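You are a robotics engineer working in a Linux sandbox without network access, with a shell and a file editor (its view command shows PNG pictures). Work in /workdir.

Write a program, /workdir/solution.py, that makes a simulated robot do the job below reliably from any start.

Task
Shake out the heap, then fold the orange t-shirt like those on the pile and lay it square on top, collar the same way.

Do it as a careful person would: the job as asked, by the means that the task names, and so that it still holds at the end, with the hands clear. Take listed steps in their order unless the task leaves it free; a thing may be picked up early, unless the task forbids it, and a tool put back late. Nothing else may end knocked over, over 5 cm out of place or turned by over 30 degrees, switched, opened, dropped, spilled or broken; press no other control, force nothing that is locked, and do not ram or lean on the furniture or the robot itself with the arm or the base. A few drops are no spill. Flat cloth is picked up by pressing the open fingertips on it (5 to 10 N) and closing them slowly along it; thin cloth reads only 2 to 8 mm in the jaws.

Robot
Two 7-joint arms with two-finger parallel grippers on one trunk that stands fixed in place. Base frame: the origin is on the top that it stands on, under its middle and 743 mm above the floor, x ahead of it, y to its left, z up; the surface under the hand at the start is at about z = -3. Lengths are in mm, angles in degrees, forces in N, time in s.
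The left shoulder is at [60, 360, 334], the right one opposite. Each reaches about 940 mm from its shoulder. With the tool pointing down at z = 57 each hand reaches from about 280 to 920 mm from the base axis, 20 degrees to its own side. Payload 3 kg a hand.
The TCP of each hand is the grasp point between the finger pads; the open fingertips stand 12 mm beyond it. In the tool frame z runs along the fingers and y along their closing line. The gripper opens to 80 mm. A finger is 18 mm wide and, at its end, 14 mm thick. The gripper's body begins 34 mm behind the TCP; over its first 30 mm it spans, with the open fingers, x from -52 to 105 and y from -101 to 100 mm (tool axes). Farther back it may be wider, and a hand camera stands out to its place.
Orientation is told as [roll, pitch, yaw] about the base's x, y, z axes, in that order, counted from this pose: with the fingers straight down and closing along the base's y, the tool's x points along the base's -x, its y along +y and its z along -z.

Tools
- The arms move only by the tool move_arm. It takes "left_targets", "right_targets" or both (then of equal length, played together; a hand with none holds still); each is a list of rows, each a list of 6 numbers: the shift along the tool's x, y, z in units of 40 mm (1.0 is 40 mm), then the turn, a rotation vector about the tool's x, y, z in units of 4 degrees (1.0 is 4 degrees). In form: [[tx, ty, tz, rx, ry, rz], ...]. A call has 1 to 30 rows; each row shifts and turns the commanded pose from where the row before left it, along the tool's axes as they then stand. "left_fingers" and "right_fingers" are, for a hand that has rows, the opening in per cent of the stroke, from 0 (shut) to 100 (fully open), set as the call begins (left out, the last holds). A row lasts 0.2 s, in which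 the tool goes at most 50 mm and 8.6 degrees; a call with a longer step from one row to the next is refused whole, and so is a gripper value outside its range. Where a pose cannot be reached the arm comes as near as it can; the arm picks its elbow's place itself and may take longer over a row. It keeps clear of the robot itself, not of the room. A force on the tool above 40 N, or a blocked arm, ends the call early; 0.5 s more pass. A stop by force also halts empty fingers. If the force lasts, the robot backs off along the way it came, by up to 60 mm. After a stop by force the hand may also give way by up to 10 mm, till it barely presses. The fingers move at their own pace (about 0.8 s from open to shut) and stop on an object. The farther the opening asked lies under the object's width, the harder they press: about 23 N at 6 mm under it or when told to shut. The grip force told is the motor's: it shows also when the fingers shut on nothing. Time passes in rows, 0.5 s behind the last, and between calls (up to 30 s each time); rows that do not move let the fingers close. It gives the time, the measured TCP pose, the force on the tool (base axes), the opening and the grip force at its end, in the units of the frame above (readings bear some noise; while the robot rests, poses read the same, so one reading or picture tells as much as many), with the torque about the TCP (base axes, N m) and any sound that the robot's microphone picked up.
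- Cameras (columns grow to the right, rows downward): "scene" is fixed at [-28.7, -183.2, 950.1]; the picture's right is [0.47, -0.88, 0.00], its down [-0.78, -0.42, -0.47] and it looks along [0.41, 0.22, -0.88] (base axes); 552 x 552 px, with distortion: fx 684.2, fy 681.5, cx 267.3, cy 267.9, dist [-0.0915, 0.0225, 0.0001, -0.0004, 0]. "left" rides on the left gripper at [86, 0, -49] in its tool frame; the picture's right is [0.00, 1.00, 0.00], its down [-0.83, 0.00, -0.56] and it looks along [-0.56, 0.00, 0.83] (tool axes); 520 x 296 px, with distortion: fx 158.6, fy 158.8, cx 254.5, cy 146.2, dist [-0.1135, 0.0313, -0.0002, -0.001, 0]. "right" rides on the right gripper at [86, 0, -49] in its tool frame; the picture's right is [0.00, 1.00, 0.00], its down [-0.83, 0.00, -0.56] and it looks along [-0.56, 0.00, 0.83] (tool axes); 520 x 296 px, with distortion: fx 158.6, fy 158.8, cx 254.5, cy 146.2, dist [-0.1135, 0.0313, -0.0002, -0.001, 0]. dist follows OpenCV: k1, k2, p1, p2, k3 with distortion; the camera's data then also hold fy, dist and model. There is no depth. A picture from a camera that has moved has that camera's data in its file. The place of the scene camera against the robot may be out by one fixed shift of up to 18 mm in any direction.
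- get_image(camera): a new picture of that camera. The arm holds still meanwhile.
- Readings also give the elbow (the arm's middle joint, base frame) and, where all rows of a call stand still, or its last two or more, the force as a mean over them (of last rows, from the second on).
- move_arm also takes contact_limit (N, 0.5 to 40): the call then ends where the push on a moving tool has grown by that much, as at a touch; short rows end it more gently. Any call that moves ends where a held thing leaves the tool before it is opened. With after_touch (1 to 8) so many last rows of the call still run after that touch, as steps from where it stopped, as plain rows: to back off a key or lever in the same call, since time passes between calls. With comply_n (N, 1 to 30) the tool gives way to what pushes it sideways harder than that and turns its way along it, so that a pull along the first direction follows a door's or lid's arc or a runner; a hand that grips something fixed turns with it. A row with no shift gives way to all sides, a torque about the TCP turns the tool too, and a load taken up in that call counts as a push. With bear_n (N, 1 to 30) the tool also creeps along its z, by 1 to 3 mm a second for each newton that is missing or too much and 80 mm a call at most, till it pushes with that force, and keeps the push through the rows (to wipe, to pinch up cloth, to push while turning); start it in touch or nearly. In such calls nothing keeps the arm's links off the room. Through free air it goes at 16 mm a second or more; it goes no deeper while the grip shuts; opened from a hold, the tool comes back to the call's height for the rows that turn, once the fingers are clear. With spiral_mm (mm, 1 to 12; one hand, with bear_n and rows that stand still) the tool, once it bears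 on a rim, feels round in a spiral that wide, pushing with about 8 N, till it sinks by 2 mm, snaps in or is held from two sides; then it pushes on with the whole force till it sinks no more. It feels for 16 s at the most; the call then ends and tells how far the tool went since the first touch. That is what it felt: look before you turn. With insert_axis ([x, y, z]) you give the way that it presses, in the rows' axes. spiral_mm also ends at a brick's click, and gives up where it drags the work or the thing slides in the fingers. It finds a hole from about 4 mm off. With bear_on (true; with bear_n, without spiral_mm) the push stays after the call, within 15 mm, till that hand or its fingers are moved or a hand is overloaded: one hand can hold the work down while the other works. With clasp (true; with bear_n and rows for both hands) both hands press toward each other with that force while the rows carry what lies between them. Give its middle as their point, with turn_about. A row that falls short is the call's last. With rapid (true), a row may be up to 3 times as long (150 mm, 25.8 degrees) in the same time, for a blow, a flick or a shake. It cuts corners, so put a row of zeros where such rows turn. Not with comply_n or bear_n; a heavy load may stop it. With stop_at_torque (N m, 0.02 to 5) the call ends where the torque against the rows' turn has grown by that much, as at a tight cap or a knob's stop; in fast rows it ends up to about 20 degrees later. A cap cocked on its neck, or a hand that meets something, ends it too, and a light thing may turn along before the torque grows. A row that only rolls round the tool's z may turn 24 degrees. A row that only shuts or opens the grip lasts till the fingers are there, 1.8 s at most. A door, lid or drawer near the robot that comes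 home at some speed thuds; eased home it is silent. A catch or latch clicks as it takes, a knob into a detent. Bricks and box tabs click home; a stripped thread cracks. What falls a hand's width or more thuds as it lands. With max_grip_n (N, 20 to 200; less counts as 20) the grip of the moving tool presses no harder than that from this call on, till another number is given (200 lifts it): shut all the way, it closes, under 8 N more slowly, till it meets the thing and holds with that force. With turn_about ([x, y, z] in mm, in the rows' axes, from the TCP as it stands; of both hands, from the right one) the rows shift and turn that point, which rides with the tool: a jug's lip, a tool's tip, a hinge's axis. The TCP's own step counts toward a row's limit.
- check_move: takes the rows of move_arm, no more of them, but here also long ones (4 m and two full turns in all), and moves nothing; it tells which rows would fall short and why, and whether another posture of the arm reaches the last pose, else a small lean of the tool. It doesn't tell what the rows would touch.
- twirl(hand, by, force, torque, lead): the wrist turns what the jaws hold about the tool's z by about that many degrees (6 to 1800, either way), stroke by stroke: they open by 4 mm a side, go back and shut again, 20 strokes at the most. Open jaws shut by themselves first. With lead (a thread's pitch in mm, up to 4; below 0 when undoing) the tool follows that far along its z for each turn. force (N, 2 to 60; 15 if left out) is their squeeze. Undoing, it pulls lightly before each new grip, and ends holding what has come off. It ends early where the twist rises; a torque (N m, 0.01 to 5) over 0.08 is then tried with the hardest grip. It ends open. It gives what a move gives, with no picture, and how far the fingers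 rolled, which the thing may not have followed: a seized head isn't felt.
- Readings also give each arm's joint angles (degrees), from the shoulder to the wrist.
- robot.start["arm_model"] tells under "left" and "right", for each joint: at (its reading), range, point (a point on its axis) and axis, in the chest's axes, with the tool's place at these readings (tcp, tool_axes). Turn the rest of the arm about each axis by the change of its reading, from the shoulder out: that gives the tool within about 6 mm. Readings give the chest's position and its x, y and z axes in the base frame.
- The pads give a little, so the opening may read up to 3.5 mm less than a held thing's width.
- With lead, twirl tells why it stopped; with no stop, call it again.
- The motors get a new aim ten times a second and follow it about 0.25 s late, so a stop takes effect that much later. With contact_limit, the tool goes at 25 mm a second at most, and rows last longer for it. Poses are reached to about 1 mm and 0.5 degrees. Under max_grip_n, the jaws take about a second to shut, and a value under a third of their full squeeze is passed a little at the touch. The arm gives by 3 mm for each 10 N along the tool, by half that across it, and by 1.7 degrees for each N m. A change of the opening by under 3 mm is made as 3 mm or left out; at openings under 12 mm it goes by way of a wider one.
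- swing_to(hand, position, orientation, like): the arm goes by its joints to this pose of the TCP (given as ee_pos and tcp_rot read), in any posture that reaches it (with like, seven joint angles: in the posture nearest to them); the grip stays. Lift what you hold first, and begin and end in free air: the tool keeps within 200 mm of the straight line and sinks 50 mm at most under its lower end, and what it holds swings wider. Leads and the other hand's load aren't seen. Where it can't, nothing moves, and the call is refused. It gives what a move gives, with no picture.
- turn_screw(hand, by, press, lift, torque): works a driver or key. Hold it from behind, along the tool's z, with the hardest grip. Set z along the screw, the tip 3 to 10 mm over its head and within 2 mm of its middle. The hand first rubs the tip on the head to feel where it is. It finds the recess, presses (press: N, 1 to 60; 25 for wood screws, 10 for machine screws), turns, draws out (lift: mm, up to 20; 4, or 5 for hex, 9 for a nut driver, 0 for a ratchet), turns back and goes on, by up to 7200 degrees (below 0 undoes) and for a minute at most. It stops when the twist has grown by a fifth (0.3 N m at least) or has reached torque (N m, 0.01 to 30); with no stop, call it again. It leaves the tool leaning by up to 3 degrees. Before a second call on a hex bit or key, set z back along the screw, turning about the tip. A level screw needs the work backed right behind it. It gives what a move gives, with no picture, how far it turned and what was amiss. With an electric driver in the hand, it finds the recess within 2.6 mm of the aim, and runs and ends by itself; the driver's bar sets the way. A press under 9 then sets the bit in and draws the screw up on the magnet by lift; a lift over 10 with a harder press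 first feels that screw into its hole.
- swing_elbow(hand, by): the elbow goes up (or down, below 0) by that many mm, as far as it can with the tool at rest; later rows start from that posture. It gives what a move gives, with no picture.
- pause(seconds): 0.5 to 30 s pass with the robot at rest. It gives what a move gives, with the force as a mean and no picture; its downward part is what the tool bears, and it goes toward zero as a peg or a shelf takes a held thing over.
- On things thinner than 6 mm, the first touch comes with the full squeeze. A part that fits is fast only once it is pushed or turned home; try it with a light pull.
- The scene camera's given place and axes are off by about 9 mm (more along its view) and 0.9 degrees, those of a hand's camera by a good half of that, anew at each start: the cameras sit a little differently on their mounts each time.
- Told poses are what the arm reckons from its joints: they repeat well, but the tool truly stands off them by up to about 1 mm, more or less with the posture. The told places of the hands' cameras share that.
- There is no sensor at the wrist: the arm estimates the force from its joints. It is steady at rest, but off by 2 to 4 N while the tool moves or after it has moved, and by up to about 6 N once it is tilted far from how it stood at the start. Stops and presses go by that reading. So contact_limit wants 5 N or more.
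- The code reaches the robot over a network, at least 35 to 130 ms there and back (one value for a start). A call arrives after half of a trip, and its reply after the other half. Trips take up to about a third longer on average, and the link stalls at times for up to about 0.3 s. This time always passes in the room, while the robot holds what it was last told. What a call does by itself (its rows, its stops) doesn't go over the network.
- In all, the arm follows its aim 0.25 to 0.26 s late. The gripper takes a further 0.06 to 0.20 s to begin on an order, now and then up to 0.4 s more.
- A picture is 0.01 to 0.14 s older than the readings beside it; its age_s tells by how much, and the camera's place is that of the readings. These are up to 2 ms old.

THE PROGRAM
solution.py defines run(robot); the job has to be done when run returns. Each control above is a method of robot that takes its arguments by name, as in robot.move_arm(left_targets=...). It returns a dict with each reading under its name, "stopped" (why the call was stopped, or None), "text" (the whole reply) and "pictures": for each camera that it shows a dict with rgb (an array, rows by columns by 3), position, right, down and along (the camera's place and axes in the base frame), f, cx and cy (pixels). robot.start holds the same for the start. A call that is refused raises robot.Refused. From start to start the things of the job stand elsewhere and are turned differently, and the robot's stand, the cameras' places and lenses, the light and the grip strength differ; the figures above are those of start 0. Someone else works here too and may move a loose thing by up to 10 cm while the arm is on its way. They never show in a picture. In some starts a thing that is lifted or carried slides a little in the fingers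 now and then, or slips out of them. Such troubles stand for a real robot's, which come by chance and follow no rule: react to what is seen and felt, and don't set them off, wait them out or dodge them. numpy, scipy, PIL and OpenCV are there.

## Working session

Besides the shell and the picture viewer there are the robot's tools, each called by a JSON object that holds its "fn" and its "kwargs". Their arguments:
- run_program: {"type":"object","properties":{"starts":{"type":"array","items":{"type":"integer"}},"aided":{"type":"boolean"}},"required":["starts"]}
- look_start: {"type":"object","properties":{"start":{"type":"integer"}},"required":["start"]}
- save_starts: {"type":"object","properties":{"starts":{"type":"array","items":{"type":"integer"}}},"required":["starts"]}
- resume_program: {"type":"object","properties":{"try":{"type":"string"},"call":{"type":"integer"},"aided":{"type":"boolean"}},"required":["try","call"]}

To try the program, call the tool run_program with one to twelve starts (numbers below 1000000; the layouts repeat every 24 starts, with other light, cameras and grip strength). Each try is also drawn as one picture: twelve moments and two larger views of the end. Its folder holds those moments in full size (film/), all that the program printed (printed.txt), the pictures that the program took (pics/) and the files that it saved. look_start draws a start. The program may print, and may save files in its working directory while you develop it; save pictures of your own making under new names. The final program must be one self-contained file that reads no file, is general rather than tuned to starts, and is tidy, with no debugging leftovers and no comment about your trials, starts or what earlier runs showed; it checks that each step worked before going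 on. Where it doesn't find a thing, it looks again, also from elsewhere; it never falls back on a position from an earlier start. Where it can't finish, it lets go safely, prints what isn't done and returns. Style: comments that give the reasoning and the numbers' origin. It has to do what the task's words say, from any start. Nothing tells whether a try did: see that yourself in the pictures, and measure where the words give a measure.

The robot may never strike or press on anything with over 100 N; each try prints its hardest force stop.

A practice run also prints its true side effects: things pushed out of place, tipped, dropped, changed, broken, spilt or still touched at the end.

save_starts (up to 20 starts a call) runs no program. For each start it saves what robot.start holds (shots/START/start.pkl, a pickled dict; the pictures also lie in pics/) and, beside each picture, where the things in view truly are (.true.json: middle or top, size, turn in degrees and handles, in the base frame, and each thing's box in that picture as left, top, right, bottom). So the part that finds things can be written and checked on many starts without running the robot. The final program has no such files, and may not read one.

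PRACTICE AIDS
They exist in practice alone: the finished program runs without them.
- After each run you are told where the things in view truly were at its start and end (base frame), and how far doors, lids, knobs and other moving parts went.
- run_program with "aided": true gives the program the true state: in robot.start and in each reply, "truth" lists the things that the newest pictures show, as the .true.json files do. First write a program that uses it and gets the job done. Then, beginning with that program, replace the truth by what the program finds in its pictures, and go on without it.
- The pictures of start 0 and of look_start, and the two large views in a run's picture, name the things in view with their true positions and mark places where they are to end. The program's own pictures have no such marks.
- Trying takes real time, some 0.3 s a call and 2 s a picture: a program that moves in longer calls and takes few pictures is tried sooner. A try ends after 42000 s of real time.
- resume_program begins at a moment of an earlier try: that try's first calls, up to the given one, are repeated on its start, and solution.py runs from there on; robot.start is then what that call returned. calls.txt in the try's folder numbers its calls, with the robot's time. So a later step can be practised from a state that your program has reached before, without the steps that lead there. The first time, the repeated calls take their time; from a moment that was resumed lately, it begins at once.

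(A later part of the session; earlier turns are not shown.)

View /workdir/view/a.jpg

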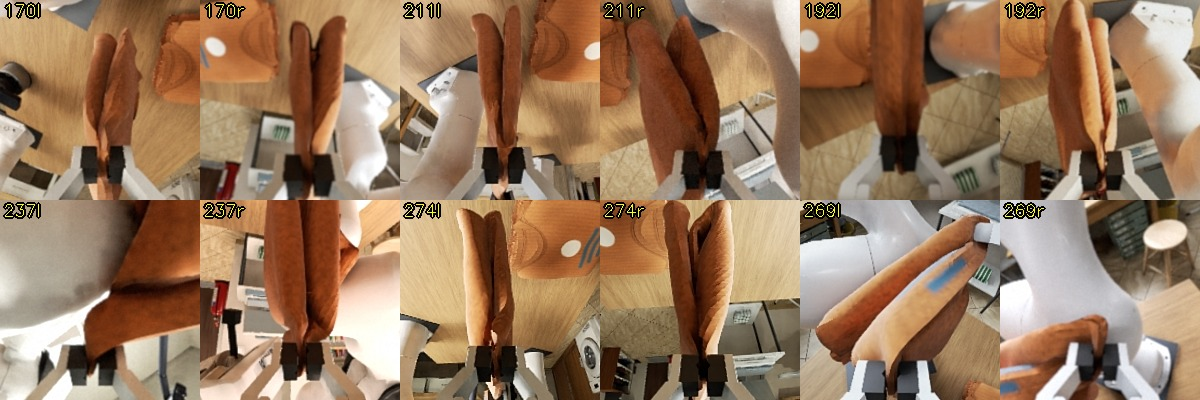

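```bash
cd /workdir && cp -r src /tmp/src042 && python3 - <<'EOF'
import sys; sys.path.insert(0,'dev')
from ed import *
R='src/37_relief.py'
open('dev/ed.py','a').write("R='/workdir/src/37_relief.py'\n")
# ---- shapes
between(S,'CREASE = PILE_SIZE','PACKET = Shape','''CREASE = PILE_SIZE[1] / 2 - 6     # of the side folds, from the middle; they roll outward as the shirt is carried
HEM_CREASE = 76                   # narrower flaps would fall open at the hem while the folded shirt hangs
FLAT = Shape(np.vstack([HALF_SHIRT, [[456, 0]], HALF_SHIRT[::-1] * MIRROR]))
HALF_STRIP = np.array([[0, HEM_CREASE], [210, CREASE], [451, CREASE], NECK])
ONE_SIDE_IN = {side: Shape(np.vstack([HALF_STRIP, HALF_SHIRT[::-1] * MIRROR]) * (1, side)) for side in (1, -1)}
STRIP = Shape(np.vstack([HALF_STRIP, HALF_STRIP[::-1] * MIRROR]))
''')
sub(S,'''        return ((self.depth > 10) & (self.orange < -0.2)).sum() * self.grid.cell ** 2 > 400
''','''        return self.inked.sum() * self.grid.cell ** 2 > 400

    def toward_collar(self):
        """The heading from the print's bars to its disc, which is its thickest part."""
        depth = self.grid.depth_in(self.inked)
        return angle_of(self.grid.xy[depth > 0.7 * depth.max()].mean(0) - self.grid.xy[self.inked].mean(0))
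''')
sub(S,'''        self.area = mask.sum() * grid.cell ** 2
''','''        self.area = mask.sum() * grid.cell ** 2
        self.inked = (self.depth > 10) & (orange < -0.2)
''')
# ---- relief
between(R,'AGREE = 0.35',None,'''

def find_packet(views, table, table_z, pile, spot):
    """The folded shirt about a spot, and that together with the pile; None if it isn't there."""
    grid = Grid(spot, 260, 2.5)
    on_table = depth_in_box(table.to_local(grid.xy), TABLE_SIZE)
    on_pile = grid.depth_in(grid.fill(pile.to_base(PILE_OUTLINE)))
    for view in views:
        rough = opened(view.on_plane("orange", grid.xy, table_z) > 0.35, 5)
        view.learn_wood(grid.xy, table_z, (on_table > 20) & (grid.depth_in(rough) < -15))
    z = relief(views, grid.xy, table_z)
    orange = fused(views, grid.xy, z)
    # A place is bare if any one view shows wood there. The cloth's rim lies lower than its top.
    wood = np.any([opened(abs(view.on_plane("orange", grid.xy, z - 5) + 0.2) < 0.55, 3) for view in views], 0)
    cloth = ndimage.binary_fill_holes(~opened(~opened((orange > 0.45) & ~wood, 3), 21))
    bare = wood & (on_table > 20) & (z < table_z + 16)
    height = z - (np.median(z[bare]) if bare.any() else table_z)
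    # Beside the pile's folded end, low cloth is the pile itself, which a drag may have shoved.
    beside = on_pile < np.interp(pile.to_local(grid.xy)[..., 0], (-120, -60), (-40, -4))
    packet = largest_part(opened(cloth & (beside | (height > PILE_HEIGHT + 5)), 5))
    packet |= cloth & (grid.depth_in(packet) > -35) & (pile.to_local(grid.xy)[..., 0] > 40) & (on_pile < 8)
    packet = ndimage.binary_fill_holes(largest_part(cloth & ~opened(~packet, 25)))
    DBG.update(height=height, bias=np.median(z[bare]) - table_z, cloth=cloth)
    if packet.sum() * grid.cell ** 2 > 100 * 100:
        return [Cloth(grid, mask, orange, on_table) for mask in (packet, largest_part(cloth))]
DBG = {}


def packet_frame(cloth):
    """The folded shirt's frame: its sides give the heading, and its folded edge the place."""
    frame = PACKET.fit(cloth, Frame(cloth.middle, cloth.toward_collar()))
    edge = np.mean([cloth.edge_from(frame, (0, y), (-1, 0)) for y in (-60, 0, 60)], axis=0)
    return frame.moved(edge + (PILE_SIZE[0] / 2, 0))


''')
sub(R,'/ FALL','/ 70'); sub(R,'> AGREE','> 0.35')
# ---- folds
sub(P,'DROP = 11\n','DROP = 14                         # lower fingertips would drag the cloth that they sweep over\n')
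between(P,'def side_holds','def side_fold(','''def side_holds(side, edges, bite):
    """Toward the hem the crease slants inward, and the hem's corner goes square across it."""
    holds = fold_holds(edges, np.outer((HEM_CREASE + 3, CREASE + TOP), (0, side)), -90 * side, bite, (DROP, DROP + 3))
    at_hem = holds[:, holds[0, :, 0].argmin()]
    at_hem[:, 0] += abs(at_hem[:, 1] - at_hem[0, 1]) * SLANT
    return holds
TOP, SLANT = 0, 0.12


''')
sub(P,'- PILE_SIZE[0] - 12, 0), 180','- PILE_SIZE[0] - 15, 0), 180'); sub(P,'about 12 mm of it','about 15 mm of it')
# ---- carry
sub(P,'SPREADING = 8\n','')
between(P,'def carry_course','def dragged','''def carry_course(room, packet, hands, turned, numbers):
    """Two hands hang the packet from its corners and lay it on the pile, collar first.

    Where the farther arm can't follow, its hand may let go at some height, and the packet may be
    laid short, on an arc, to be dragged on afterwards. A turned hand has its camera inward.
    """
    *detour, swerve, lift, short, bend, height = numbers
    arc = short / 160 * np.degrees(bend / 100)
    axle = 2 * SPREAD ** 2 / PILE_SIZE[0]         # a dragged packet follows like a trailer
    goal = room.pile.moved((axle, 0) + short * heading(arc / 2), arc).moved((-axle, 0))
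    top, floor = LAYING[0, 1] + 45, room.floor(packet.to_base(folded_edge([0], END_BITE)[0]))
    lifting = np.array([((END_BITE - BESIDE) / 2, floor + ON_TABLE + 6), (END_BITE, floor + 42), (140, floor + 184), (160, top)])
    laying = np.vstack([(LAYING[0, 0], top + lift / 2), LAYING, LAYING[-1] + (-STEP_OFF, 6)])
    middles = np.vstack([frame.to_base(folded_edge([0], x)) for frame, steps in ((packet, lifting), (goal, laying)) for x, _ in steps])
    middles = np.insert(middles, 4, middles[3:5].mean(0) + detour, axis=0)
    turn = wrap(goal.angle - packet.angle)
    angles = packet.angle + 180 + np.array([0] * 4 + [turn / 2 + swerve] + [turn] * 6)
    spans = 2 * (CREASE - 17) + 5 * (np.arange(len(angles)) > 1)        # the hands part to keep the edge taut
    holds = hold(abreast(middles, angles, spans), [*lifting[:, 1], top + lift, *laying[:, 1]], angles,
                 [-EDGE_TILT, -5, 0, 0, 0, 0, 0, 0, -5, -15, -15])
    far = np.argmax([norm(room.pile.origin - SHOULDER[hand][:2]) for hand in hands])
    last = np.interp(ON_PILE + height, *LAYING[::-1, ::-1].T) - max(STEP_OFF - 2 * height, 0), ON_PILE + height
    behind, above = np.maximum(last - laying, 0).T
    # The hand that stays behind comes inward, or the cloth between the hands would be torn from them.
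    inward = spans[-1] - np.sqrt(spans[-1] ** 2 - behind ** 2 - above ** 2)
    inward[-1] = inward[-2]
    holds[OVER_PILE:, far, :3] += np.column_stack([np.outer(behind, goal.x) + np.outer(inward, MIRROR[far] * goal.y), above])
    ways = {hand: unwound(hand, turned_round(way) if about else way) for hand, way, about in zip(hands, np.swapaxes(holds, 0, 1), turned)}
    # The hanging packet has to pass the mast and the arms' feet, and to find room where it lands.
    sides = abreast(middles[[3, 4, 5, 7]], angles[[3, 4, 5, 7]], PILE_SIZE[1])
    swept = ndimage.zoom(sides, (4, 2, 1), order=1, mode="nearest").reshape(-1, 2)
    rooms = room.grid.sample(room.from_robot, swept) - 20, room.grid.sample(room.for_packet, goal.to_base(PACKET.edge[::3]))
    return ways, np.concatenate([np.minimum(np.concatenate(rooms), 0) / 5, np.array([*detour, 2 * swerve, lift]) / 60,
                                 [short / 8, bend / 25, height / 6]])


def carry_plans(room, packet, wanted, least_score):
    """The best few scored ways for the carry, worked out from several first guesses."""
    plans = []
    for (height, short), turned, hands in itertools.product(
            ((0, 0), (70, 0), (70, 80), (70, 160)), ((0, 0), (0, 1), (1, 0)), (HANDS, HANDS[::-1])):
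        numbers = [(0, -300, 300), (0, -300, 300), (0, -80, 80), (120 if height else 10, 0, 200), (short, 0, 180),
                   (0, -50, 50), (height, 0, 85)]
        course = functools.partial(carry_course, room, packet, hands, turned)
        ways, _ = course(np.array(numbers)[:, 0])
        crossed = (ways["left"] - ways["right"])[[0, OVER_PILE], 1].min() < -110
        if not crossed and least(clearances({hand: leaned(hand, way[:1]) for hand, way in ways.items()})) > -25:
            plans.append(eased(room, course, numbers, wanted))
            if plans[-1][0] > -6:
                break
    return ranked(plans, least_score)[:4]


''')
sub(P,'''OVER_PILE = 5 ''','''# Laying it, a hand goes through these distances from the pile's folded edge and heights, from
# where the hanging end first touches; the cloth then neither slides nor bunches.
LAYING = np.array([(236, PILE_HEIGHT + 229), (152, PILE_HEIGHT + 150), (50, PILE_HEIGHT + 50), (18, ON_PILE)], float)
OVER_PILE = 5 ''')
sub(P,'* distance, 64)\n    return pull_plans(room, path, heights, packet.angle)','* distance, LIFT)\n    return pull_plans(room, path, heights, packet.angle, pile.angle)\nLIFT = 50')
between(P,'def pull_plans',None,'''def pull_plans(room, path, heights, first, last):
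    """One hand pinches an edge of the packet and takes it along a path; first and last point inward from that edge."""
    floor = room.floor(path[0])
    xy = np.vstack([path[0] + np.outer((-BESIDE / 2, END_BITE / 2), heading(first)), path, path[-1] - STEP_OFF * heading(last)])
    angles = first + 180 + np.array([0, 0, *np.linspace(0, 1, len(path)), 1]) * wrap(last - first)
    holds = hold(abreast(xy, angles, 0), [floor + ON_TABLE + 6, floor + 30, *heights, ON_PILE + 6], angles,
                 [-EDGE_TILT, -5] + [0] * (len(path) - 1) + [-10, -10])
    return [(room.margin(ways), ways) for ways in room.manned(holds)]


def tug_plans(room, cloth, packet):
    """One hand draws that corner of the folded edge outward which lies farthest within the pile's."""
    pile = room.pile
    outline = pile.to_local(cloth.edge)
    outward = np.array([(-1, 1), (-1, -1)])
    corners = outline[(outline @ outward.T).argmax(0)]
    # A packet that is shorter than the pile is to lack as much at either end.
    length = np.clip(outline[:, 0].max() - corners[:, 0].mean(), 224, PILE_SIZE[0])
    lacks = np.maximum((length / 2 - 5, CREASE - 6) - corners * outward, 0)
    side = norm(lacks).argmax()
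    log('TUG', corners.ravel(), lacks.ravel())
    if norm(lacks[side]) < 13:
        return []
    start = Frame(pile.to_base(corners[side]), packet.angle).to_base(-outward[side] * (END_BITE / 2 - 3, 17))
    path = start + np.outer((0, 0.5, 1), pile.to_base(lacks[side] * outward[side]) - pile.origin)
    return pull_plans(room, path, ON_PILE + np.array([8, 12, 0]), packet.angle, pile.angle)
''')
# ---- job
sub(J,'''        self.route = {}           # the ways from the last pinch on
''','''        self.route = {}           # the ways from the last pinch on
        self.misses = 0           # pinches in a row that caught nothing
''')
sub(J,'''    def check_pile(self''','''    def scan(self, spot):
        """Views from one hand at up to nine places, over the middle and the edges of a packet."""
        ring = np.array([(0, 0), (1, 0), (1, 1), (0, 1), (-1, 1), (-1, 0), (-1, -1), (0, -1), (1, -1)]) * (85, 95)
        options = []
        for hand, yaw, z in itertools.product(HANDS, range(0, 360, 30), (200, 240)):
            if spot[0] > 60 or SIDE[hand] * spot[1] >= 0:
                way = unwound(hand, pose(Frame(spot, yaw).to_base(ring + (68, 0)), z, yaw, 17))
                room = least(clearances({hand: way[:, None]}))
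                options.append((np.clip(room, -10, AMPLE).mean() - z / 15, hand, way[room > 10]))
        for _, hand, way in ranked([option for option in options if len(option[2]) > 3], -np.inf)[:6]:
            views = []
            with contextlib.suppress(Trouble):
                self.arms.travel({hand: way[0]})
                for at in way:
                    self.arms.follow({hand: [at, at]}, CALM, STROKE)
                    views.append(View(self.picture(hand), self.cameras[hand]))
            if len(views) > 3:
                return views
        raise Trouble("no hand can get over that spot")

    def check_pile(self''')
sub(J,'def look(self, spot, closely=False)','def look(self, spot)')
sub(J,'self.view_closely(spot) if closely else self.view_widely(spot)','self.view_widely(spot)')
sub(J,', closely=shape is PACKET','')
sub(J,'''    # -------- handling cloth
''','''    def inspect(self, spot):
        """See the packet, which should be about a spot, on the table or the pile; gives it and its frame."""
        for _ in range(3):
            self.views, pile = self.scan(spot), self.room.pile
            found = find_packet(self.views, self.table, self.table_z, pile, spot)
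            dump(self)
            if found and norm(found[0].middle - spot) < 70:
                break
            spot = (found[0] if found else self.look(self.last_seen)).middle
        else:
            raise Trouble("the folded shirt can't be found")
        cloth, with_pile = found
        if not cloth.shows_print():
            raise Trouble("the folded shirt doesn't show its front")
        packet = packet_frame(cloth)
        # A pile that a drag has shoved shows beyond the packet's folded edge.
        if misplacement(packet, pile) < 70:
            whole, own = (np.mean([each.edge_from(pile, (0, y), (-1, 0))[0] for y in (-50, 0, 50)]) for each in (with_pile, cloth))
            log('FAR', whole, own)
            if whole < min(own, PILE_END) - 6:
                self.room = Room(self.table, pile.moved((whole - PILE_END, 0)))
        return cloth, packet

    # -------- handling cloth
''')
sub(J,'''NEAT, SQUARE =''','''PILE_END = -116                   # where scans show the pile's folded edge
NEAT, SQUARE =''')
between(J,'    def get_ready','    def press(','''    def approach(self, ways):
        """Bring the hands over the ways' first poses. Hands that will be close swing in wider apart."""
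        above = {hand: raised(way[:1], 110) for hand, way in ways.items()}
        middle = np.mean(list(above.values()), axis=0)
        apart = {hand: at + 35 * unit((at - middle) * LEVEL) for hand, at in above.items()}
        if clearances(above)[-1].min() < 70 and least(clearances(apart)) > min(least(clearances(above)), 5):
            self.arms.travel(apart)
            self.arms.follow(above, CALM)
        else:
            self.arms.travel(above)

    def get_ready(self, plans, least_score=-150, rehearsed=False):
        """Bring the hands over the start of the best plan that the arms can carry through."""
        for (score, plan), wanted in itertools.product(ranked(plans, least_score)[:10], (AMPLE / 2, 1.5 * AMPLE)):
            _, ways = eased(self.room, lambda _: (plan, []), wanted=wanted)
            if least(clearances(ways)) > -25 and all(self.room.keeps_off(way) for way in ways.values()):
                ways = {hand: raised(way, self.table_z) for hand, way in ways.items()}
                with contextlib.suppress(Trouble):
                    self.approach(ways)
                    if self.arms.can_follow(ways):
                        if rehearsed:
                            self.rehearse(ways)
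                        log('READY', round(score), list(ways), why(self.room, ways))
                        return ways

    def rehearse(self, ways):
        """Go through the high part of the ways with empty hands: the elbows drift in ways that no check foretells."""
        try:
            self.arms.follow(part(ways, slice(2, -2)), CALM)
        finally:
            self.retrace(ways, 3, -3)
        self.approach(ways)

    def retrace(self, ways, first, last):
        """Go back along the ways to a pose, from where the hands are but from none beyond last."""
        apart = sum(norm(way[:last + 1, :3] - self.arms.pose(hand)[:3]) for hand, way in ways.items())
        with contextlib.suppress(Trouble):
            self.arms.follow(part(ways, slice(max(apart.argmin(), first), first - 1, -1)), CALM)

''')
between(J,'''        try:
            arms.follow({hand: arms.pose(hand) + (way[1]''','''        except Trouble:       # a finger''','''        goals = {}
        for hand, way in ways.items():
            # After a miss, a hand that stands on a wad presses into it, by 10 N more at most.
            spare = arms.pose(hand)[2] - tip_depth(way[0], opening) - self.room.floor(way[0, :2]) - self.table_z - 1
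            goals[hand] = raised(arms.pose(hand), -np.clip(spare, 0, min(2 * self.misses, 3))) + (way[1] - way[0]) * LEVEL / 2
        try:
            arms.follow(goals, 30, 0, max_grip_n=20)
''')
sub(J,'''        return min(map(arms.opening, ways)) > EMPTY_JAWS
''','''        self.misses = 0 if min(map(arms.opening, ways)) > EMPTY_JAWS else self.misses + 1
        return not self.misses
''')
between(J,'''            reached = sum(''','''        with contextlib.suppress(Trouble):
            arms.stay(HANDS, STROKE / 2)''','''            self.retrace(ways, 1, HANGING)
''')
between(J,'''        frame = self.fold(STRIP, self.turn_like''','''    # -------- stacking''','''        return self.fold(STRIP, self.turn_like_pile(frame), end_fold, END_BITE, STRIP_PRESSES).moved(*TO_PACKET)

''')
sub(J,'(ways := self.get_ready(plans)) or not plans','(ways := self.get_ready(plans, rehearsed=True)) or not plans')
between(J,'''        self.bear(part(ways, slice(OVER_PILE + 1, -2)), GENTLE)''','''    def pull(''','''        self.bear(part(ways, slice(OVER_PILE + 1, -3)), GENTLE)
        self.route = {}           # most of the packet lies by now; if a hand falls short, the rest is dropped
        with self.attempt("Laying the folded shirt"):
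            self.arms.follow(part(ways, slice(-3, -1)), GENTLE)
            self.release(ways, 32)
        with self.attempt("Drawing the hands back"):      # they may be wound round the mast
            self.arms.follow(part(ways, slice(-4, 3, -1)), CALM)
        touching, halfway = np.mean([way[-5:-3, :2] for way in ways.values()], axis=0)
        return Frame(halfway, angle_of(touching - halfway)).moved((PILE_SIZE[0] / 2 - LAYING[1, 0], 0))

''')
between(J,'''    def stack(self''','''    def work(''','''    def stack(self, guess):
        """Bring the packet onto the pile, and draw the corners of its folded edge out to the pile's."""
        cloth, packet = self.inspect(guess.origin)
        tugs = 0
        for tries in range(1, 9):
            guess = packet
            with self.attempt("Stacking"):
                if misplacement(packet, self.room.pile) > 45:
                    guess = self.bring_nearer(packet, tries)
                else:
                    guess, tugs = tugs < 3 and self.pull(tug_plans(self.room, cloth, packet)), tugs + 1
            if not guess:
                break
            cloth, packet = self.inspect(guess.origin)
            log('STACK', guess.offset_of(packet), self.room.pile.offset_of(packet), misplacement(packet, self.room.pile))
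        self.result = cloth, packet
        return misplacement(packet, self.room.pile)

''')
EOF
tail -8 dev/simhook.py; cat > dev/t40.py <<'EOF'
import sys; sys.path.insert(0,'/workdir/dev')
from show import *
import sol; sol.log=lambda *a:0; np.set_printoptions(precision=0,suppress=True)
for a in sys.argv[2:]:
    s,k=a.split(':')
    d=loadlook(f'runs/{sys.argv[1]}_start{s}/look{int(k):02d}.pkl'); V=d['V']; P=d['pile']; t=d['truth']['shirt']; q=np.array(t['corners'])[:,:2]; m=q.mean(0)
    p=d['truth']['pile']; TP=Frame(p['centre'][:2],p['yaw']+90); spot=np.mean([v.position[:2] for v in V],0)
    r=find_packet(V,d['table'],d['z'],P,spot)
    if not r or norm(spot-m)>200:
        g=Grid(spot,260,2.5); c=Cloth(g,largest_part(DBG['cloth']),DBG['height'],DBG['height']+99); e=TP.to_local(c.edge); print(a,'pile only',bool(r),[c.edge_from(TP,(0,y),(-1,0))[0] for y in (-50,0,50)],e.min(0),e.max(0)); continue
    f=packet_frame(r[0]); T=Frame(m,angle_of(t['neck'][:2]-m))
    print(a,'print',round(wrap(r[0].toward_collar()-T.angle)),'fit',round(wrap(f.angle-T.angle)),f.to_local(q).ravel(),'far',[round(np.mean([c.edge_from(TP,(0,y),(-1,0))[0] for y in (-50,0,50)])) for c in r])
EOF
bash dev/build.sh dev/hook.py dev/h2.py; python3 dev/t40.py 042 170:19 269:15 211:14 237:17 274:14 192:28 231:28 231:29 269:16 269:17 170:16 211:12 231:24 274:12 269:12 237:15 170:17 211:13 192:26 237:16 231:25 274:13 269:13
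```

```text
    w=_gr(self,*a)
    if w: TR.append(('w',w))
    return w
Job.get_ready=get_ready
def _insp(self,guess):
    self.view_closely(guess.origin); g=guess.moved(RNG.normal(size=2)*3,RNG.normal()); ST['k']=ST.get('k',0)+(misplacement(g,self.room.pile)<45)
    return g,g.to_base(folded_edge((75 if ST['k']<2 else 98,-80 if ST['k']<3 else -98),5))
Job.inspect=_insp
170:19 print 3 fit 0 [ 105.  104. -113.   97. -104. -100.  122.  -91.] far [-110, -113]
269:15 print 2 fit 6 [ 103.   93. -101.   80. -127.  -63.   61. -129.] far [-4, -120]
211:14 print 0 fit -1 [-109.  101. -123. -101.   98. -108.  119.  101.] far [-120, -120]
237:17 print 5 fit 2 [  74.  109. -117.   77. -135.  -70.   70. -137.] far [-105, -106]
274:14 print 5 fit 5 [-127.   83. -119. -104.   80. -110.   83.  114.] far [-119, -119]
192:28 print 2 fit 6 [-119.  101. -123.  -83.   77. -133.   95.  110.] far [-117, -117]
231:28 print 11 fit 12 [ 115.  120. -100.   86.  -89.  -89.  146. -115.] far [-107, -107]
231:29 print 8 fit 8 [ 106.  129. -103.   85. -113.  -99.  116. -132.] far [-111, -111]
269:16 print -8 fit -9 [ 111.  125. -115.   73.  -78. -102.  141.  -83.] far [-101, -114]
269:17 print 3 fit 4 [ 118.  124. -115.   90. -124.  -80.  115. -103.] far [-106, -107]
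170:16 print 4 fit 5 [ 102. -101.  102.   74. -107.  102. -124.  -94.] far [-90, -90]
211:12 print -1 fit 1 [  98.  -99.  113.   86. -110.   98. -126. -103.] far [-89, -26]
231:24 print 1 fit 3 [  90.  101. -113.   98. -112.  -99.   92.  -81.] far [-91, -91]
274:12 print -3 fit -4 [ 107.  -80.   82.  102. -132.   81. -114. -104.] far [-226, -226]
269:12 print 3 fit 3 [ 101.  102. -119.  100. -119.  -91.  102.  -86.] far [-60, -60]
237:15 print -3 fit -1 [ 112.   77. -117.  100. -124.  -90.  108. -102.] far [-75, -75]
170:17 pile only False [np.int64(-117), np.int64(-119), np.int64(-114)] [-119. -103.] [124. 105.]
211:13 pile only False [np.int64(-116), np.int64(-117), np.int64(-111)] [-121. -105.] [120. 104.]
192:26 pile only False [np.int64(-119), np.int64(-122), np.int64(-114)] [-121. -106.] [122. 104.]
237:16 pile only False [np.int64(-118), np.int64(-119), np.int64(-111)] [-119. -114.] [129. 103.]
231:25 pile only False [np.int64(-118), np.int64(-118), np.int64(-113)] [-118. -113.] [124. 103.]
274:13 pile only True [np.int64(-116), np.int64(-118), np.int64(-110)] [-119. -105.] [125. 102.]
269:13 pile only False [np.int64(-119), np.int64(-121), np.int64(-115)] [-120. -106.] [124. 108.]
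```

```bash
cd /workdir && python3 - <<'EOF'
import sys; sys.path.insert(0,'dev')
from ed import *
sub(R,'~opened(~opened((orange > 0.45) & ~wood, 3), 21)','~opened(~opened((orange > 0.45) & ~wood, 3), 7)')
sub(R,'ndimage.binary_fill_holes(largest_part(cloth & ~opened(~packet, 25)))','ndimage.binary_fill_holes(~opened(~largest_part(packet), 25))')
sub(R,'(packet, largest_part(cloth))','(packet, largest_part(cloth | packet))')
between(R,'def packet_frame',None,'''def packet_frame(cloth):
    """The folded shirt's frame, from its sides and its folded edge; its open end is too ragged."""
    frame = Frame(cloth.middle, cloth.toward_collar())
    for _ in range(3):
        rear, front = (np.mean([cloth.edge_from(frame, (x, 0), (0, side)) for x in xs for side in (1, -1)], axis=0)
                       for xs in ((-80, -50), (30, 60)))
        left, middle, right = end = [cloth.edge_from(frame, (0, y), (-1, 0)) for y in (65, 0, -65)]
        frame = frame.moved((np.mean(end, axis=0)[0] + PILE_SIZE[0] / 2, (rear + front)[1] / 2),
                            angle_of(2 * unit(front - rear) + left_of(unit(right - left))))
    return frame


''')
s=open('dev/simhook.py').read(); s=s[:s.index('def _insp')]+'''def _insp(self,spot):
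    self.scan(spot); g=ST['guess'].moved(RNG.normal(size=2)*3,RNG.normal()); ST['k']=ST.get('k',0)+(misplacement(g,self.room.pile)<45)
    G=Grid(spot,260,2.5); o=PACKET.outline.copy(); o[0]+=(10,15) if ST['k']==1 else 0; o[3]+=(10,-12) if 0<ST['k']<3 else 0
    m=G.fill(g.to_base(o)); return Cloth(G,m,m*1.,m+99.),g
Job.inspect=_insp
def _keep(f):
    def g(*a,**k):
        r=f(*a,**k)
        if r: ST['guess']=r
        return r
    return g
for n in ('fold_up','bring_nearer','pull'): setattr(Job,n,_keep(getattr(Job,n)))
'''
open('dev/simhook.py','w').write(s)
EOF
bash dev/build.sh dev/hook.py dev/h2.py; python3 dev/t40.py 042 170:19 269:15  274:14 192:28 231:29 269:16 170:16 211:12 231:24 274:12 269:12 237:15;  OMP_NUM_THREADS=1 OPENBLAS_NUM_THREADS=1 timeout 500 python3 dev/sim.py 5 11 14 15 16 17 18 22 21 0
```

```text
170:19 print 3 fit 0 [  94.  103. -123.   96. -114. -101.  111.  -92.] far [-100, -100]
269:15 print 2 fit 0 [  92.  109. -110.   74. -120.  -71.   74. -117.] far [-4, -120]
274:14 print 5 fit 8 [-121.   91. -122.  -97.   76. -112.   90.  111.] far [-119, -119]
192:28 print 2 fit 3 [-124.   98. -116.  -86.   86. -124.   88.  120.] far [-117, -117]
231:29 print 8 fit 10 [ 109.  127. -101.   93. -120.  -90.  108. -134.] far [-110, -110]
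269:16 print -8 fit -4 [ 112.  120. -117.   88.  -96.  -90.  124.  -91.] far [-99, -111]
170:16 print 4 fit 1 [ 108.  -89.   96.   86. -115.  100. -119.  -97.] far [-90, -90]
211:12 print -1 fit -1 [ 102.  -92.  110.   92. -114.   96. -121. -105.] far [-89, -26]
231:24 print 1 fit 5 [  93.   97. -110.  100. -115.  -98.   89.  -85.] far [-91, -91]
274:12 print -3 fit 2 [  98.  -92.   91.   91. -124.   92. -125.  -94.] far [-226, -226]
269:12 print 3 fit 4 [ 103.   99. -118.   99. -119.  -92.  102.  -89.] far [-60, -60]
237:15 print -3 fit -5 [ 108.   87. -122.   94. -117.  -96.  115.  -93.] far [-75, -75]
5 40s T38 E34 G33d fo22 sl15 fo23 sl12 fo18 <CRASH TypeError("get_ready() g>
11 32s T40 E36 G40d fo59 fo15 fo15 <CRASH TypeError("get_ready() g>
14 54s T27 E12 G32d fo23 fo-22 sl18 fo32 <CRASH TypeError("get_ready() g>
15 64s T38 E30 G28d fo72 fo31 sl-25 fo18 <CRASH TypeError("get_ready() g>
16 67s T39 E20 G-4d fo25 fo-4 sl20 fo28 <CRASH TypeError("get_ready() g>
17 38s T40 E35 G30h fo22 fo-2 sl-34 fo18 <CRASH TypeError("get_ready() g>
18 43s T40 E33 G39d fo44 fo0 fo22 <CRASH TypeError("get_ready() g>
22 31s T37 E31 G38d fo55 fo5 sl19 fo31 <CRASH TypeError("get_ready() g>
21 18s T37 E37 G-3d fo26 fo3 sl17 fo20 <CRASH TypeError("get_ready() g>
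0 74s T29 E34 G38d fo24 fo20 sl-9 fo7 <CRASH TypeError("get_ready() g>
```

```bash
cd /workdir && python3 - <<'EOF'
import sys; sys.path.insert(0,'dev')
from ed import *
sub('dev/simhook.py','def get_ready(self,*a):\n    w=_gr(self,*a)','def get_ready(self,*a,**k):\n    w=_gr(self,*a,**k)')
sub(J,'''    def work(self):
        self.survey()
''','''    def take_off(self, spot):
        """If any of the shirt lies on the pile, put the shirt down at a spot."""
        for _ in range(3):
            pile = self.room.pile
            found = find_packet(self.scan(pile.origin), self.table, self.table_z, pile, pile.origin)
            if not found or depth_in_box(pile.to_local(found[0].edge), PILE_SIZE).max() < 15:
                return
            plans = [(self.room.margin(ways), ways) for angle in range(0, 180, 30) for ways in self.room.manned(hold(
                abreast(np.array([found[0].middle] * 2), 0, 0), (PILE_HEIGHT + ON_TABLE + 6, IN_GAP["left"][2]), [angle] * 2))]
            with self.attempt("Taking the shirt off the pile"):
                if (ways := self.get_ready(plans)) and self.pinch(ways, 70, 30):
                    self.bear(part(ways, 1), CALM)
                    self.route, self.last_seen = {}, spot
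                    self.arms.travel({hand: pose(spot, way[1, 2], 0) for hand, way in ways.items()})
                    self.arms.follow({hand: pose(spot, 110, 0) for hand in ways}, CALM)
                self.let_go()

    def work(self):
        self.survey()
        self.heap = self.last_seen
''')
EOF
cat > dev/h2.py <<'EOF'

# ======== dev only: variants, logging of truth, experiments
_n=startno()//24
TOP=(0,-5)[_n%2]
log('VARIANT',TOP)
def quad(self,tag):
    t=_TRUTH.get('shirt')
    if not t: return
    q=np.array(t['corners'])[:,:2]; neck=np.array(t['neck'][:2]); m=q.mean(0)
    f=Frame(m,angle_of(neck-m)); l=f.to_local(q); q=q[[(l@d).argmax() for d in ((-1,1),(-1,-1),(1,1),(1,-1))]]
    p=_TRUTH.get('pile'); P=Frame(p['centre'][:2],p['yaw']+90) if p else self.room.pile
    log(tag,np.int32(P.to_local(q)).tolist(),'neck',np.int32(P.to_local(neck)),'own',np.int32(P.to_local(np.array(t['own_corners'])[:,:2])).tolist(),'top',t['top_z'],'pile',np.append(*self.room.pile.offset_of(P)))
_inspect=Job.inspect
def _inspect2(self,spot):
    try: c,p=_inspect(self,spot)
    finally: quad(self,'QUAD')
    e=self.room.pile.to_local(c.edge); log('EXT',e.min(0),e.max(0),'frame',np.append(*self.room.pile.offset_of(p))); return c,p
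Job.inspect=_inspect2
def side_tug(room,cloth,side,by):
    pile=room.pile; edge=cloth.edge_from(pile,(62,0),(0,side))
    path=pile.to_base(edge+np.outer((-END_BITE/2,by/2-END_BITE/2,by-END_BITE/2),(0,side))); a=pile.angle-90*side
    return pull_plans(room,path,ON_PILE+np.array([4,8,0]),a,a)
def push(self,cloth,side):
    pile=self.room.pile; e=pile.to_local(cloth.edge); out=e[e[:,1]*side>max(e[:,1]*side)-8]; x=np.clip(out[:,0].mean()-10,-70,70); y=max(e[:,1]*side)
    xy=pile.to_base([(x,side*v) for v in (y+25,max(y+5,134),128,104,130)]); z=FINGERTIP+PILE_HEIGHT+np.array([-10,-10,4,7,12])
    ways=self.get_ready([(self.room.margin(w),w) for w in self.room.manned(hold(abreast(xy,0,0),z,[pile.angle]*5))])
    if ways:
        self.arms.follow(part(ways,0),GENTLE,30); self.arms.follow(part(ways,slice(1,None)),30); self.arms.rise(ways,150)
_stack=Job.stack
def _stack2(self,guess):
    r=_stack(self,guess); cloth,packet=self.result; log('DONE',r)
    if r<45:
        def sides():
            e=self.room.pile.to_local(cloth.edge); e=e[e[:,0]>0,1]; return e.max(),-e.min()
        l,rr=sides()
        if abs(l-rr)>16:
            log('SIDETUG',l,rr)
            with self.attempt('side tug'): self.pull(side_tug(self.room,cloth,1 if l<rr else -1,abs(l-rr)/2+4))
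            cloth,packet=self.inspect(self.room.pile.origin)
        for side in (1,-1):
            if sides()[side<0]>116:
                log('PUSH',side,sides())
                with self.attempt('push'): push(self,cloth,side)
                cloth,packet=self.inspect(self.room.pile.origin)
    if startno() in TAKE_OFF:
        log('TAKEOFF'); self.take_off(self.heap); self.look(self.last_seen)
    return r
Job.stack=_stack2
ALLOWANCES=(15,); TAKE_OFF=(352,357)
EOF
bash dev/build.sh dev/hook.py dev/h2.py; OMP_NUM_THREADS=1 OPENBLAS_NUM_THREADS=1 timeout 560 python3 dev/sim.py 5 11 14 15 16 17 18 22 21 0; for n in 5 11 14 15 16 17 18 22; do echo $n $(grep -E "eased -?[0-9]+ \[ *-?[0-9]" /tmp/f_start$n/log.txt | sort -k3,3nr | head -1 | cut -c1-170); done
```

```text
5 63s T38 E34 G33d fo22 sl15 fo23 sl12 fo18 sl-48 ca-19 pu-10 pu70
11 34s T40 E36 G40d fo59 fo15 fo15 ca-16 pu46 pu-7
14 54s T27 E12 G32d fo23 fo-22 sl18 fo32 ca-28 pu45 pu46 pu44
15 64s T38 E30 G28d fo72 fo31 sl-25 fo18 ca-20 pu24 pu61
16 68s T39 E20 G-4d fo25 fo-4 sl20 fo28 ca-14 pu-41
17 36s T40 E35 G30h fo22 fo-2 sl-34 fo18 ca-15
18 42s T40 E33 G39d fo44 fo0 fo22 ca-15 pu34
22 32s T37 E31 G38d fo55 fo5 sl19 fo31 ca-19 pu10
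21 18s T37 E37 G-3d fo26 fo3 sl17 fo20 ca-5
0 71s T29 E34 G38d fo24 fo20 sl-9 fo7 pu40
5 [29s] eased -19 [ 11.3 0.3 -12.9 118.7 79. -24.8 66.2] ['right', 'left'] [29.8 10.1 73.9] pilel@8=1 arms@0=11 mastL@8=13
11 [18s] eased -16 [ 0.8 2.4 -6.6 117.8 22.2 3.5 62. ] ['right', 'left'] [15.7 40.8 68.4] pilel@8=-1 arms@7=13 mastL@8=14
14 [30s] eased -28 [ -3.7 3. 6.3 120.9 98.2 -40.2 68.7] ['right', 'left'] [20.9 52.5 75.8] mastL@10=-3 arms@6=6 pilel@8=7
15 [32s] eased -20 [ 0.6 -0.3 1.9 117.8 89.4 -44.9 73.7] ['right', 'left'] [17.2 18. 79.3] pilel@8=1 arms@7=11 mastL@8=12
16 [39s] eased -14 [ -1. 2.9 -8.7 132.3 4.2 0. 55.1] ['right', 'left'] [17.7 51.7 66.3] pilel@8=-2 mastL@8=13 jointR@7=15
17 [24s] eased -15 [-17.4 41.3 -15.1 115.9 0.2 -0. 59.3] ['right', 'left'] [16.9 37.8 74.8] pilel@8=-0 mastL@10=14 jointR@7=15
18 [21s] eased -15 [ -4.6 48. -54. 105.9 19.1 -22.9 47.2] ['right', 'left'] [37.2 49.6 66.4] pilel@10=0 jointL@6=14 mastL@5=14
22 [24s] eased -19 [ 1.4 14.7 -4.8 113.1 17.1 -26.1 66.9] ['right', 'left'] [29.9 26.2 79.1] pilel@8=-1 arms@7=10 mastL@7=12
```

```bash
cd /workdir && ls src dev && wc -l src/* solution.py && cat dev/h2.py && cat dev/hook.py
```

```text
dev:
build.sh
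col.py
colours.pkl
dry.py
dry0.py
e1.py
e10.py
e11.py
e12.py
e13.py
e14.py
e15.py
e2.py
e3.py
e4.py
e5.py
e6.py
e7.py
e8.py
e9.py
ed.py
ends.py
fake.py
fing.py
folds.py
geo.py
h2.py
hang.py
hook.py
judge.py
lay.pkl
lays.py
lg.sh
lib0.py
lib1.py
mos.py
near.pkl
orth.py
pw.py
res.sh
rows.py
sheet.py
show.py
sim.py
simhook.py
simshow.py
snaps.py
sol.py
st.py
t1.py
t10.py
t11.py
t12.py
t13.py
t14.py
t15.py
t16.py
t17.py
t18.py
t19.py
t2.py
t20.py
t21.py
t22.py
t23.py
t24.py
t25.py
t26.py
t27.py
t3.py
t30.py
t31.py
t32.py
t33.py
t34.py
t35.py
t36.py
t37.py
t38.py
t39.py
t4.py
t40.py
t5.py
t6.py
t7.py
t8.py
t9.py
tile.py
vs.py

src:
10_base.py
20_arms.py
30_vision.py
35_shirt.py
37_relief.py
40_plan.py
50_job.py
   135 src/10_base.py
   335 src/20_arms.py
   229 src/30_vision.py
   196 src/35_shirt.py
    57 src/37_relief.py
   568 src/40_plan.py
   523 src/50_job.py
  2157 solution.py
  4200 total

# ======== dev only: variants, logging of truth, experiments
_n=startno()//24
TOP=(0,-5)[_n%2]
log('VARIANT',TOP)
def quad(self,tag):
    t=_TRUTH.get('shirt')
    if not t: return
    q=np.array(t['corners'])[:,:2]; neck=np.array(t['neck'][:2]); m=q.mean(0)
    f=Frame(m,angle_of(neck-m)); l=f.to_local(q); q=q[[(l@d).argmax() for d in ((-1,1),(-1,-1),(1,1),(1,-1))]]
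    p=_TRUTH.get('pile'); P=Frame(p['centre'][:2],p['yaw']+90) if p else self.room.pile
    log(tag,np.int32(P.to_local(q)).tolist(),'neck',np.int32(P.to_local(neck)),'own',np.int32(P.to_local(np.array(t['own_corners'])[:,:2])).tolist(),'top',t['top_z'],'pile',np.append(*self.room.pile.offset_of(P)))
_inspect=Job.inspect
def _inspect2(self,spot):
    try: c,p=_inspect(self,spot)
    finally: quad(self,'QUAD')
    e=self.room.pile.to_local(c.edge); log('EXT',e.min(0),e.max(0),'frame',np.append(*self.room.pile.offset_of(p))); return c,p
Job.inspect=_inspect2
def side_tug(room,cloth,side,by):
    pile=room.pile; edge=cloth.edge_from(pile,(62,0),(0,side))
    path=pile.to_base(edge+np.outer((-END_BITE/2,by/2-END_BITE/2,by-END_BITE/2),(0,side))); a=pile.angle-90*side
    return pull_plans(room,path,ON_PILE+np.array([4,8,0]),a,a)
def push(self,cloth,side):
    pile=self.room.pile; e=pile.to_local(cloth.edge); out=e[e[:,1]*side>max(e[:,1]*side)-8]; x=np.clip(out[:,0].mean()-10,-70,70); y=max(e[:,1]*side)
    xy=pile.to_base([(x,side*v) for v in (y+25,max(y+5,134),128,104,130)]); z=FINGERTIP+PILE_HEIGHT+np.array([-10,-10,4,7,12])
    ways=self.get_ready([(self.room.margin(w),w) for w in self.room.manned(hold(abreast(xy,0,0),z,[pile.angle]*5))])
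    if ways:
        self.arms.follow(part(ways,0),GENTLE,30); self.arms.follow(part(ways,slice(1,None)),30); self.arms.rise(ways,150)
_stack=Job.stack
def _stack2(self,guess):
    r=_stack(self,guess); cloth,packet=self.result; log('DONE',r)
    if r<45:
        def sides():
            e=self.room.pile.to_local(cloth.edge); e=e[e[:,0]>0,1]; return e.max(),-e.min()
        l,rr=sides()
        if abs(l-rr)>16:
            log('SIDETUG',l,rr)
            with self.attempt('side tug'): self.pull(side_tug(self.room,cloth,1 if l<rr else -1,abs(l-rr)/2+4))
            cloth,packet=self.inspect(self.room.pile.origin)
        for side in (1,-1):
            if sides()[side<0]>116:
                log('PUSH',side,sides())
                with self.attempt('push'): push(self,cloth,side)
                cloth,packet=self.inspect(self.room.pile.origin)
    if startno() in TAKE_OFF:
        log('TAKEOFF'); self.take_off(self.heap); self.look(self.last_seen)
    return r
Job.stack=_stack2
ALLOWANCES=(15,); TAKE_OFF=(352,357)

# ======== dev only
import os, pickle, time, traceback
_T0=time.time(); _LOG=open('log.txt','w',buffering=1); _N=[0]; _TRUTH={}
def log(*a): _LOG.write(f'[{time.time()-_T0:.0f}s] '+' '.join(map(str,a))+'\n')
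def startno(): return int(os.getcwd().split('start')[-1].split('_')[0])
np.set_printoptions(precision=1,suppress=True,linewidth=200)
_play=Arms.play
def _play2(self,rows,opening=None,**o):
    try: return _play(self,rows,opening,**o)
    finally:
        r=self.reading
        who=[f.name for f in traceback.extract_stack()[:-1] if 'follow' not in f.name][-2:]
        log(f"t={r['t']}",'>'.join(who[:2]),len(next(iter(rows.values()))),opening,{k:v for k,v in o.items() if k!='rapid'} or '',(r['stopped'] or '')[:90],*[f"{h[0]}:{np.round(self.pose(h),1).tolist()} F{r[h+'_contact_force']} w{r[h+'_gripper_width']} J{np.int32(r[h+'_joint angles'][:4])}" for h in rows])
Arms.play=_play2
_follow=Arms.follow
def _follow2(self,ways,*a,**k):
    try: return _follow(self,ways,*a,**k)
    except Trouble as e:
        log('FAIL',e,{h:np.array(w,ndmin=2)[-1] for h,w in ways.items()},self.reading['text'].replace('\n',' | ')); raise
Arms.follow=_follow2
def _picture(self,hand):
    r=self.robot.get_image(camera=hand)
    for t in r.get('truth') or []: _TRUTH['shirt' if t['name']=='orange t-shirt' else 'pile' if t['centre'][2]>15 else 'low']=t
    return r['pictures'][hand]
Job.picture=_picture
_look=Job.look
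def _look2(self,*a,**k):
    _TRUTH.pop('shirt',None)
    c=_look(self,*a,**k); dump(self); return c
def dump(self):
    _N[0]+=1
    pickle.dump(dict(views=[(v.picture,vars(v.camera)) for v in self.views],cams={h:vars(c) for h,c in self.cameras.items()},table=(self.table.origin,self.table.angle),pile=(self.room.pile.origin,self.room.pile.angle),z=self.table_z,truth=dict(_TRUTH),t=self.arms.reading['t']),open(f'look{_N[0]:02d}.pkl','wb'))
    t=_TRUTH.get('shirt')
    log('LOOK',_N[0],t and (t['own_corners'],t['neck'],t['lies_open'],t['top_z']))
Job.look=_look2
def state():
    t=_TRUTH.get('shirt'); return t and t['lies_open']
def _can(self,ways):
    try: t=self.robot.check_move(**{hand+"_targets":self.rows(hand,w) for hand,w in self.in_steps(ways).items()})['text']
    except self.robot.Refused as e: t='REFUSED '+str(e)
    ok=t.startswith("every row is in reach")
    if not ok: log('CHECK',t[:300].replace('\n',' | '),{h:np.round(w).tolist() for h,w in ways.items()})
    return ok
Arms.can_follow=_can
def restore(job,f):
    d=pickle.load(open('/workdir/runs/'+f,'rb')); job.cameras={}
    for h,c in d['cams'].items(): job.cameras[h]=HandCamera.__new__(HandCamera); job.cameras[h].__dict__.update(c)
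    job.table,job.table_z=Frame(*d['table']),d['z']; job.room=Room(job.table,Frame(*d['pile'])); job.touches=[d['z']+13]; _TRUTH.update(d['truth'])
_S=[0]
def snap(job,cams,name):
    for c in cams:
        _S[0]+=1; im=job.robot.get_image(camera=c)['pictures'][c]['rgb']
        cv2.imwrite(f'snap{_S[0]:02d}_{name}_{c[0]}.png',np.ascontiguousarray(np.array(im,np.uint8)[...,::-1]))
_run=run
def run(robot):
    try: _run(robot)
    except Exception as e: log(traceback.format_exc()); print('CRASH',repr(e))
def why(room,ways):
    W={hand: np.array(ways.get(hand, PARKED[hand][None]),ndmin=2) for hand in HANDS}
    c=dict(zip('jointL mastL selfL jointR mastR selfR arms'.split(),clearances(W)))
    for h,w in ways.items():
        c['pile'+h[0]]=room.over_pile(w); c['fing'+h[0]]=room.fingers(w[:1])
        sp=norm(elbow_and_wrist(h,w)[1]-SHOULDER[h]); c['far'+h[0]]=WRIST_SPAN[1]-sp-.01; c['near'+h[0]]=sp-WRIST_SPAN[0]-.01
    return ' '.join(f'{k}@{v.argmin()}={v.min():.0f}' for k,v in sorted(c.items(),key=lambda kv:kv[1].min())[:3])
```

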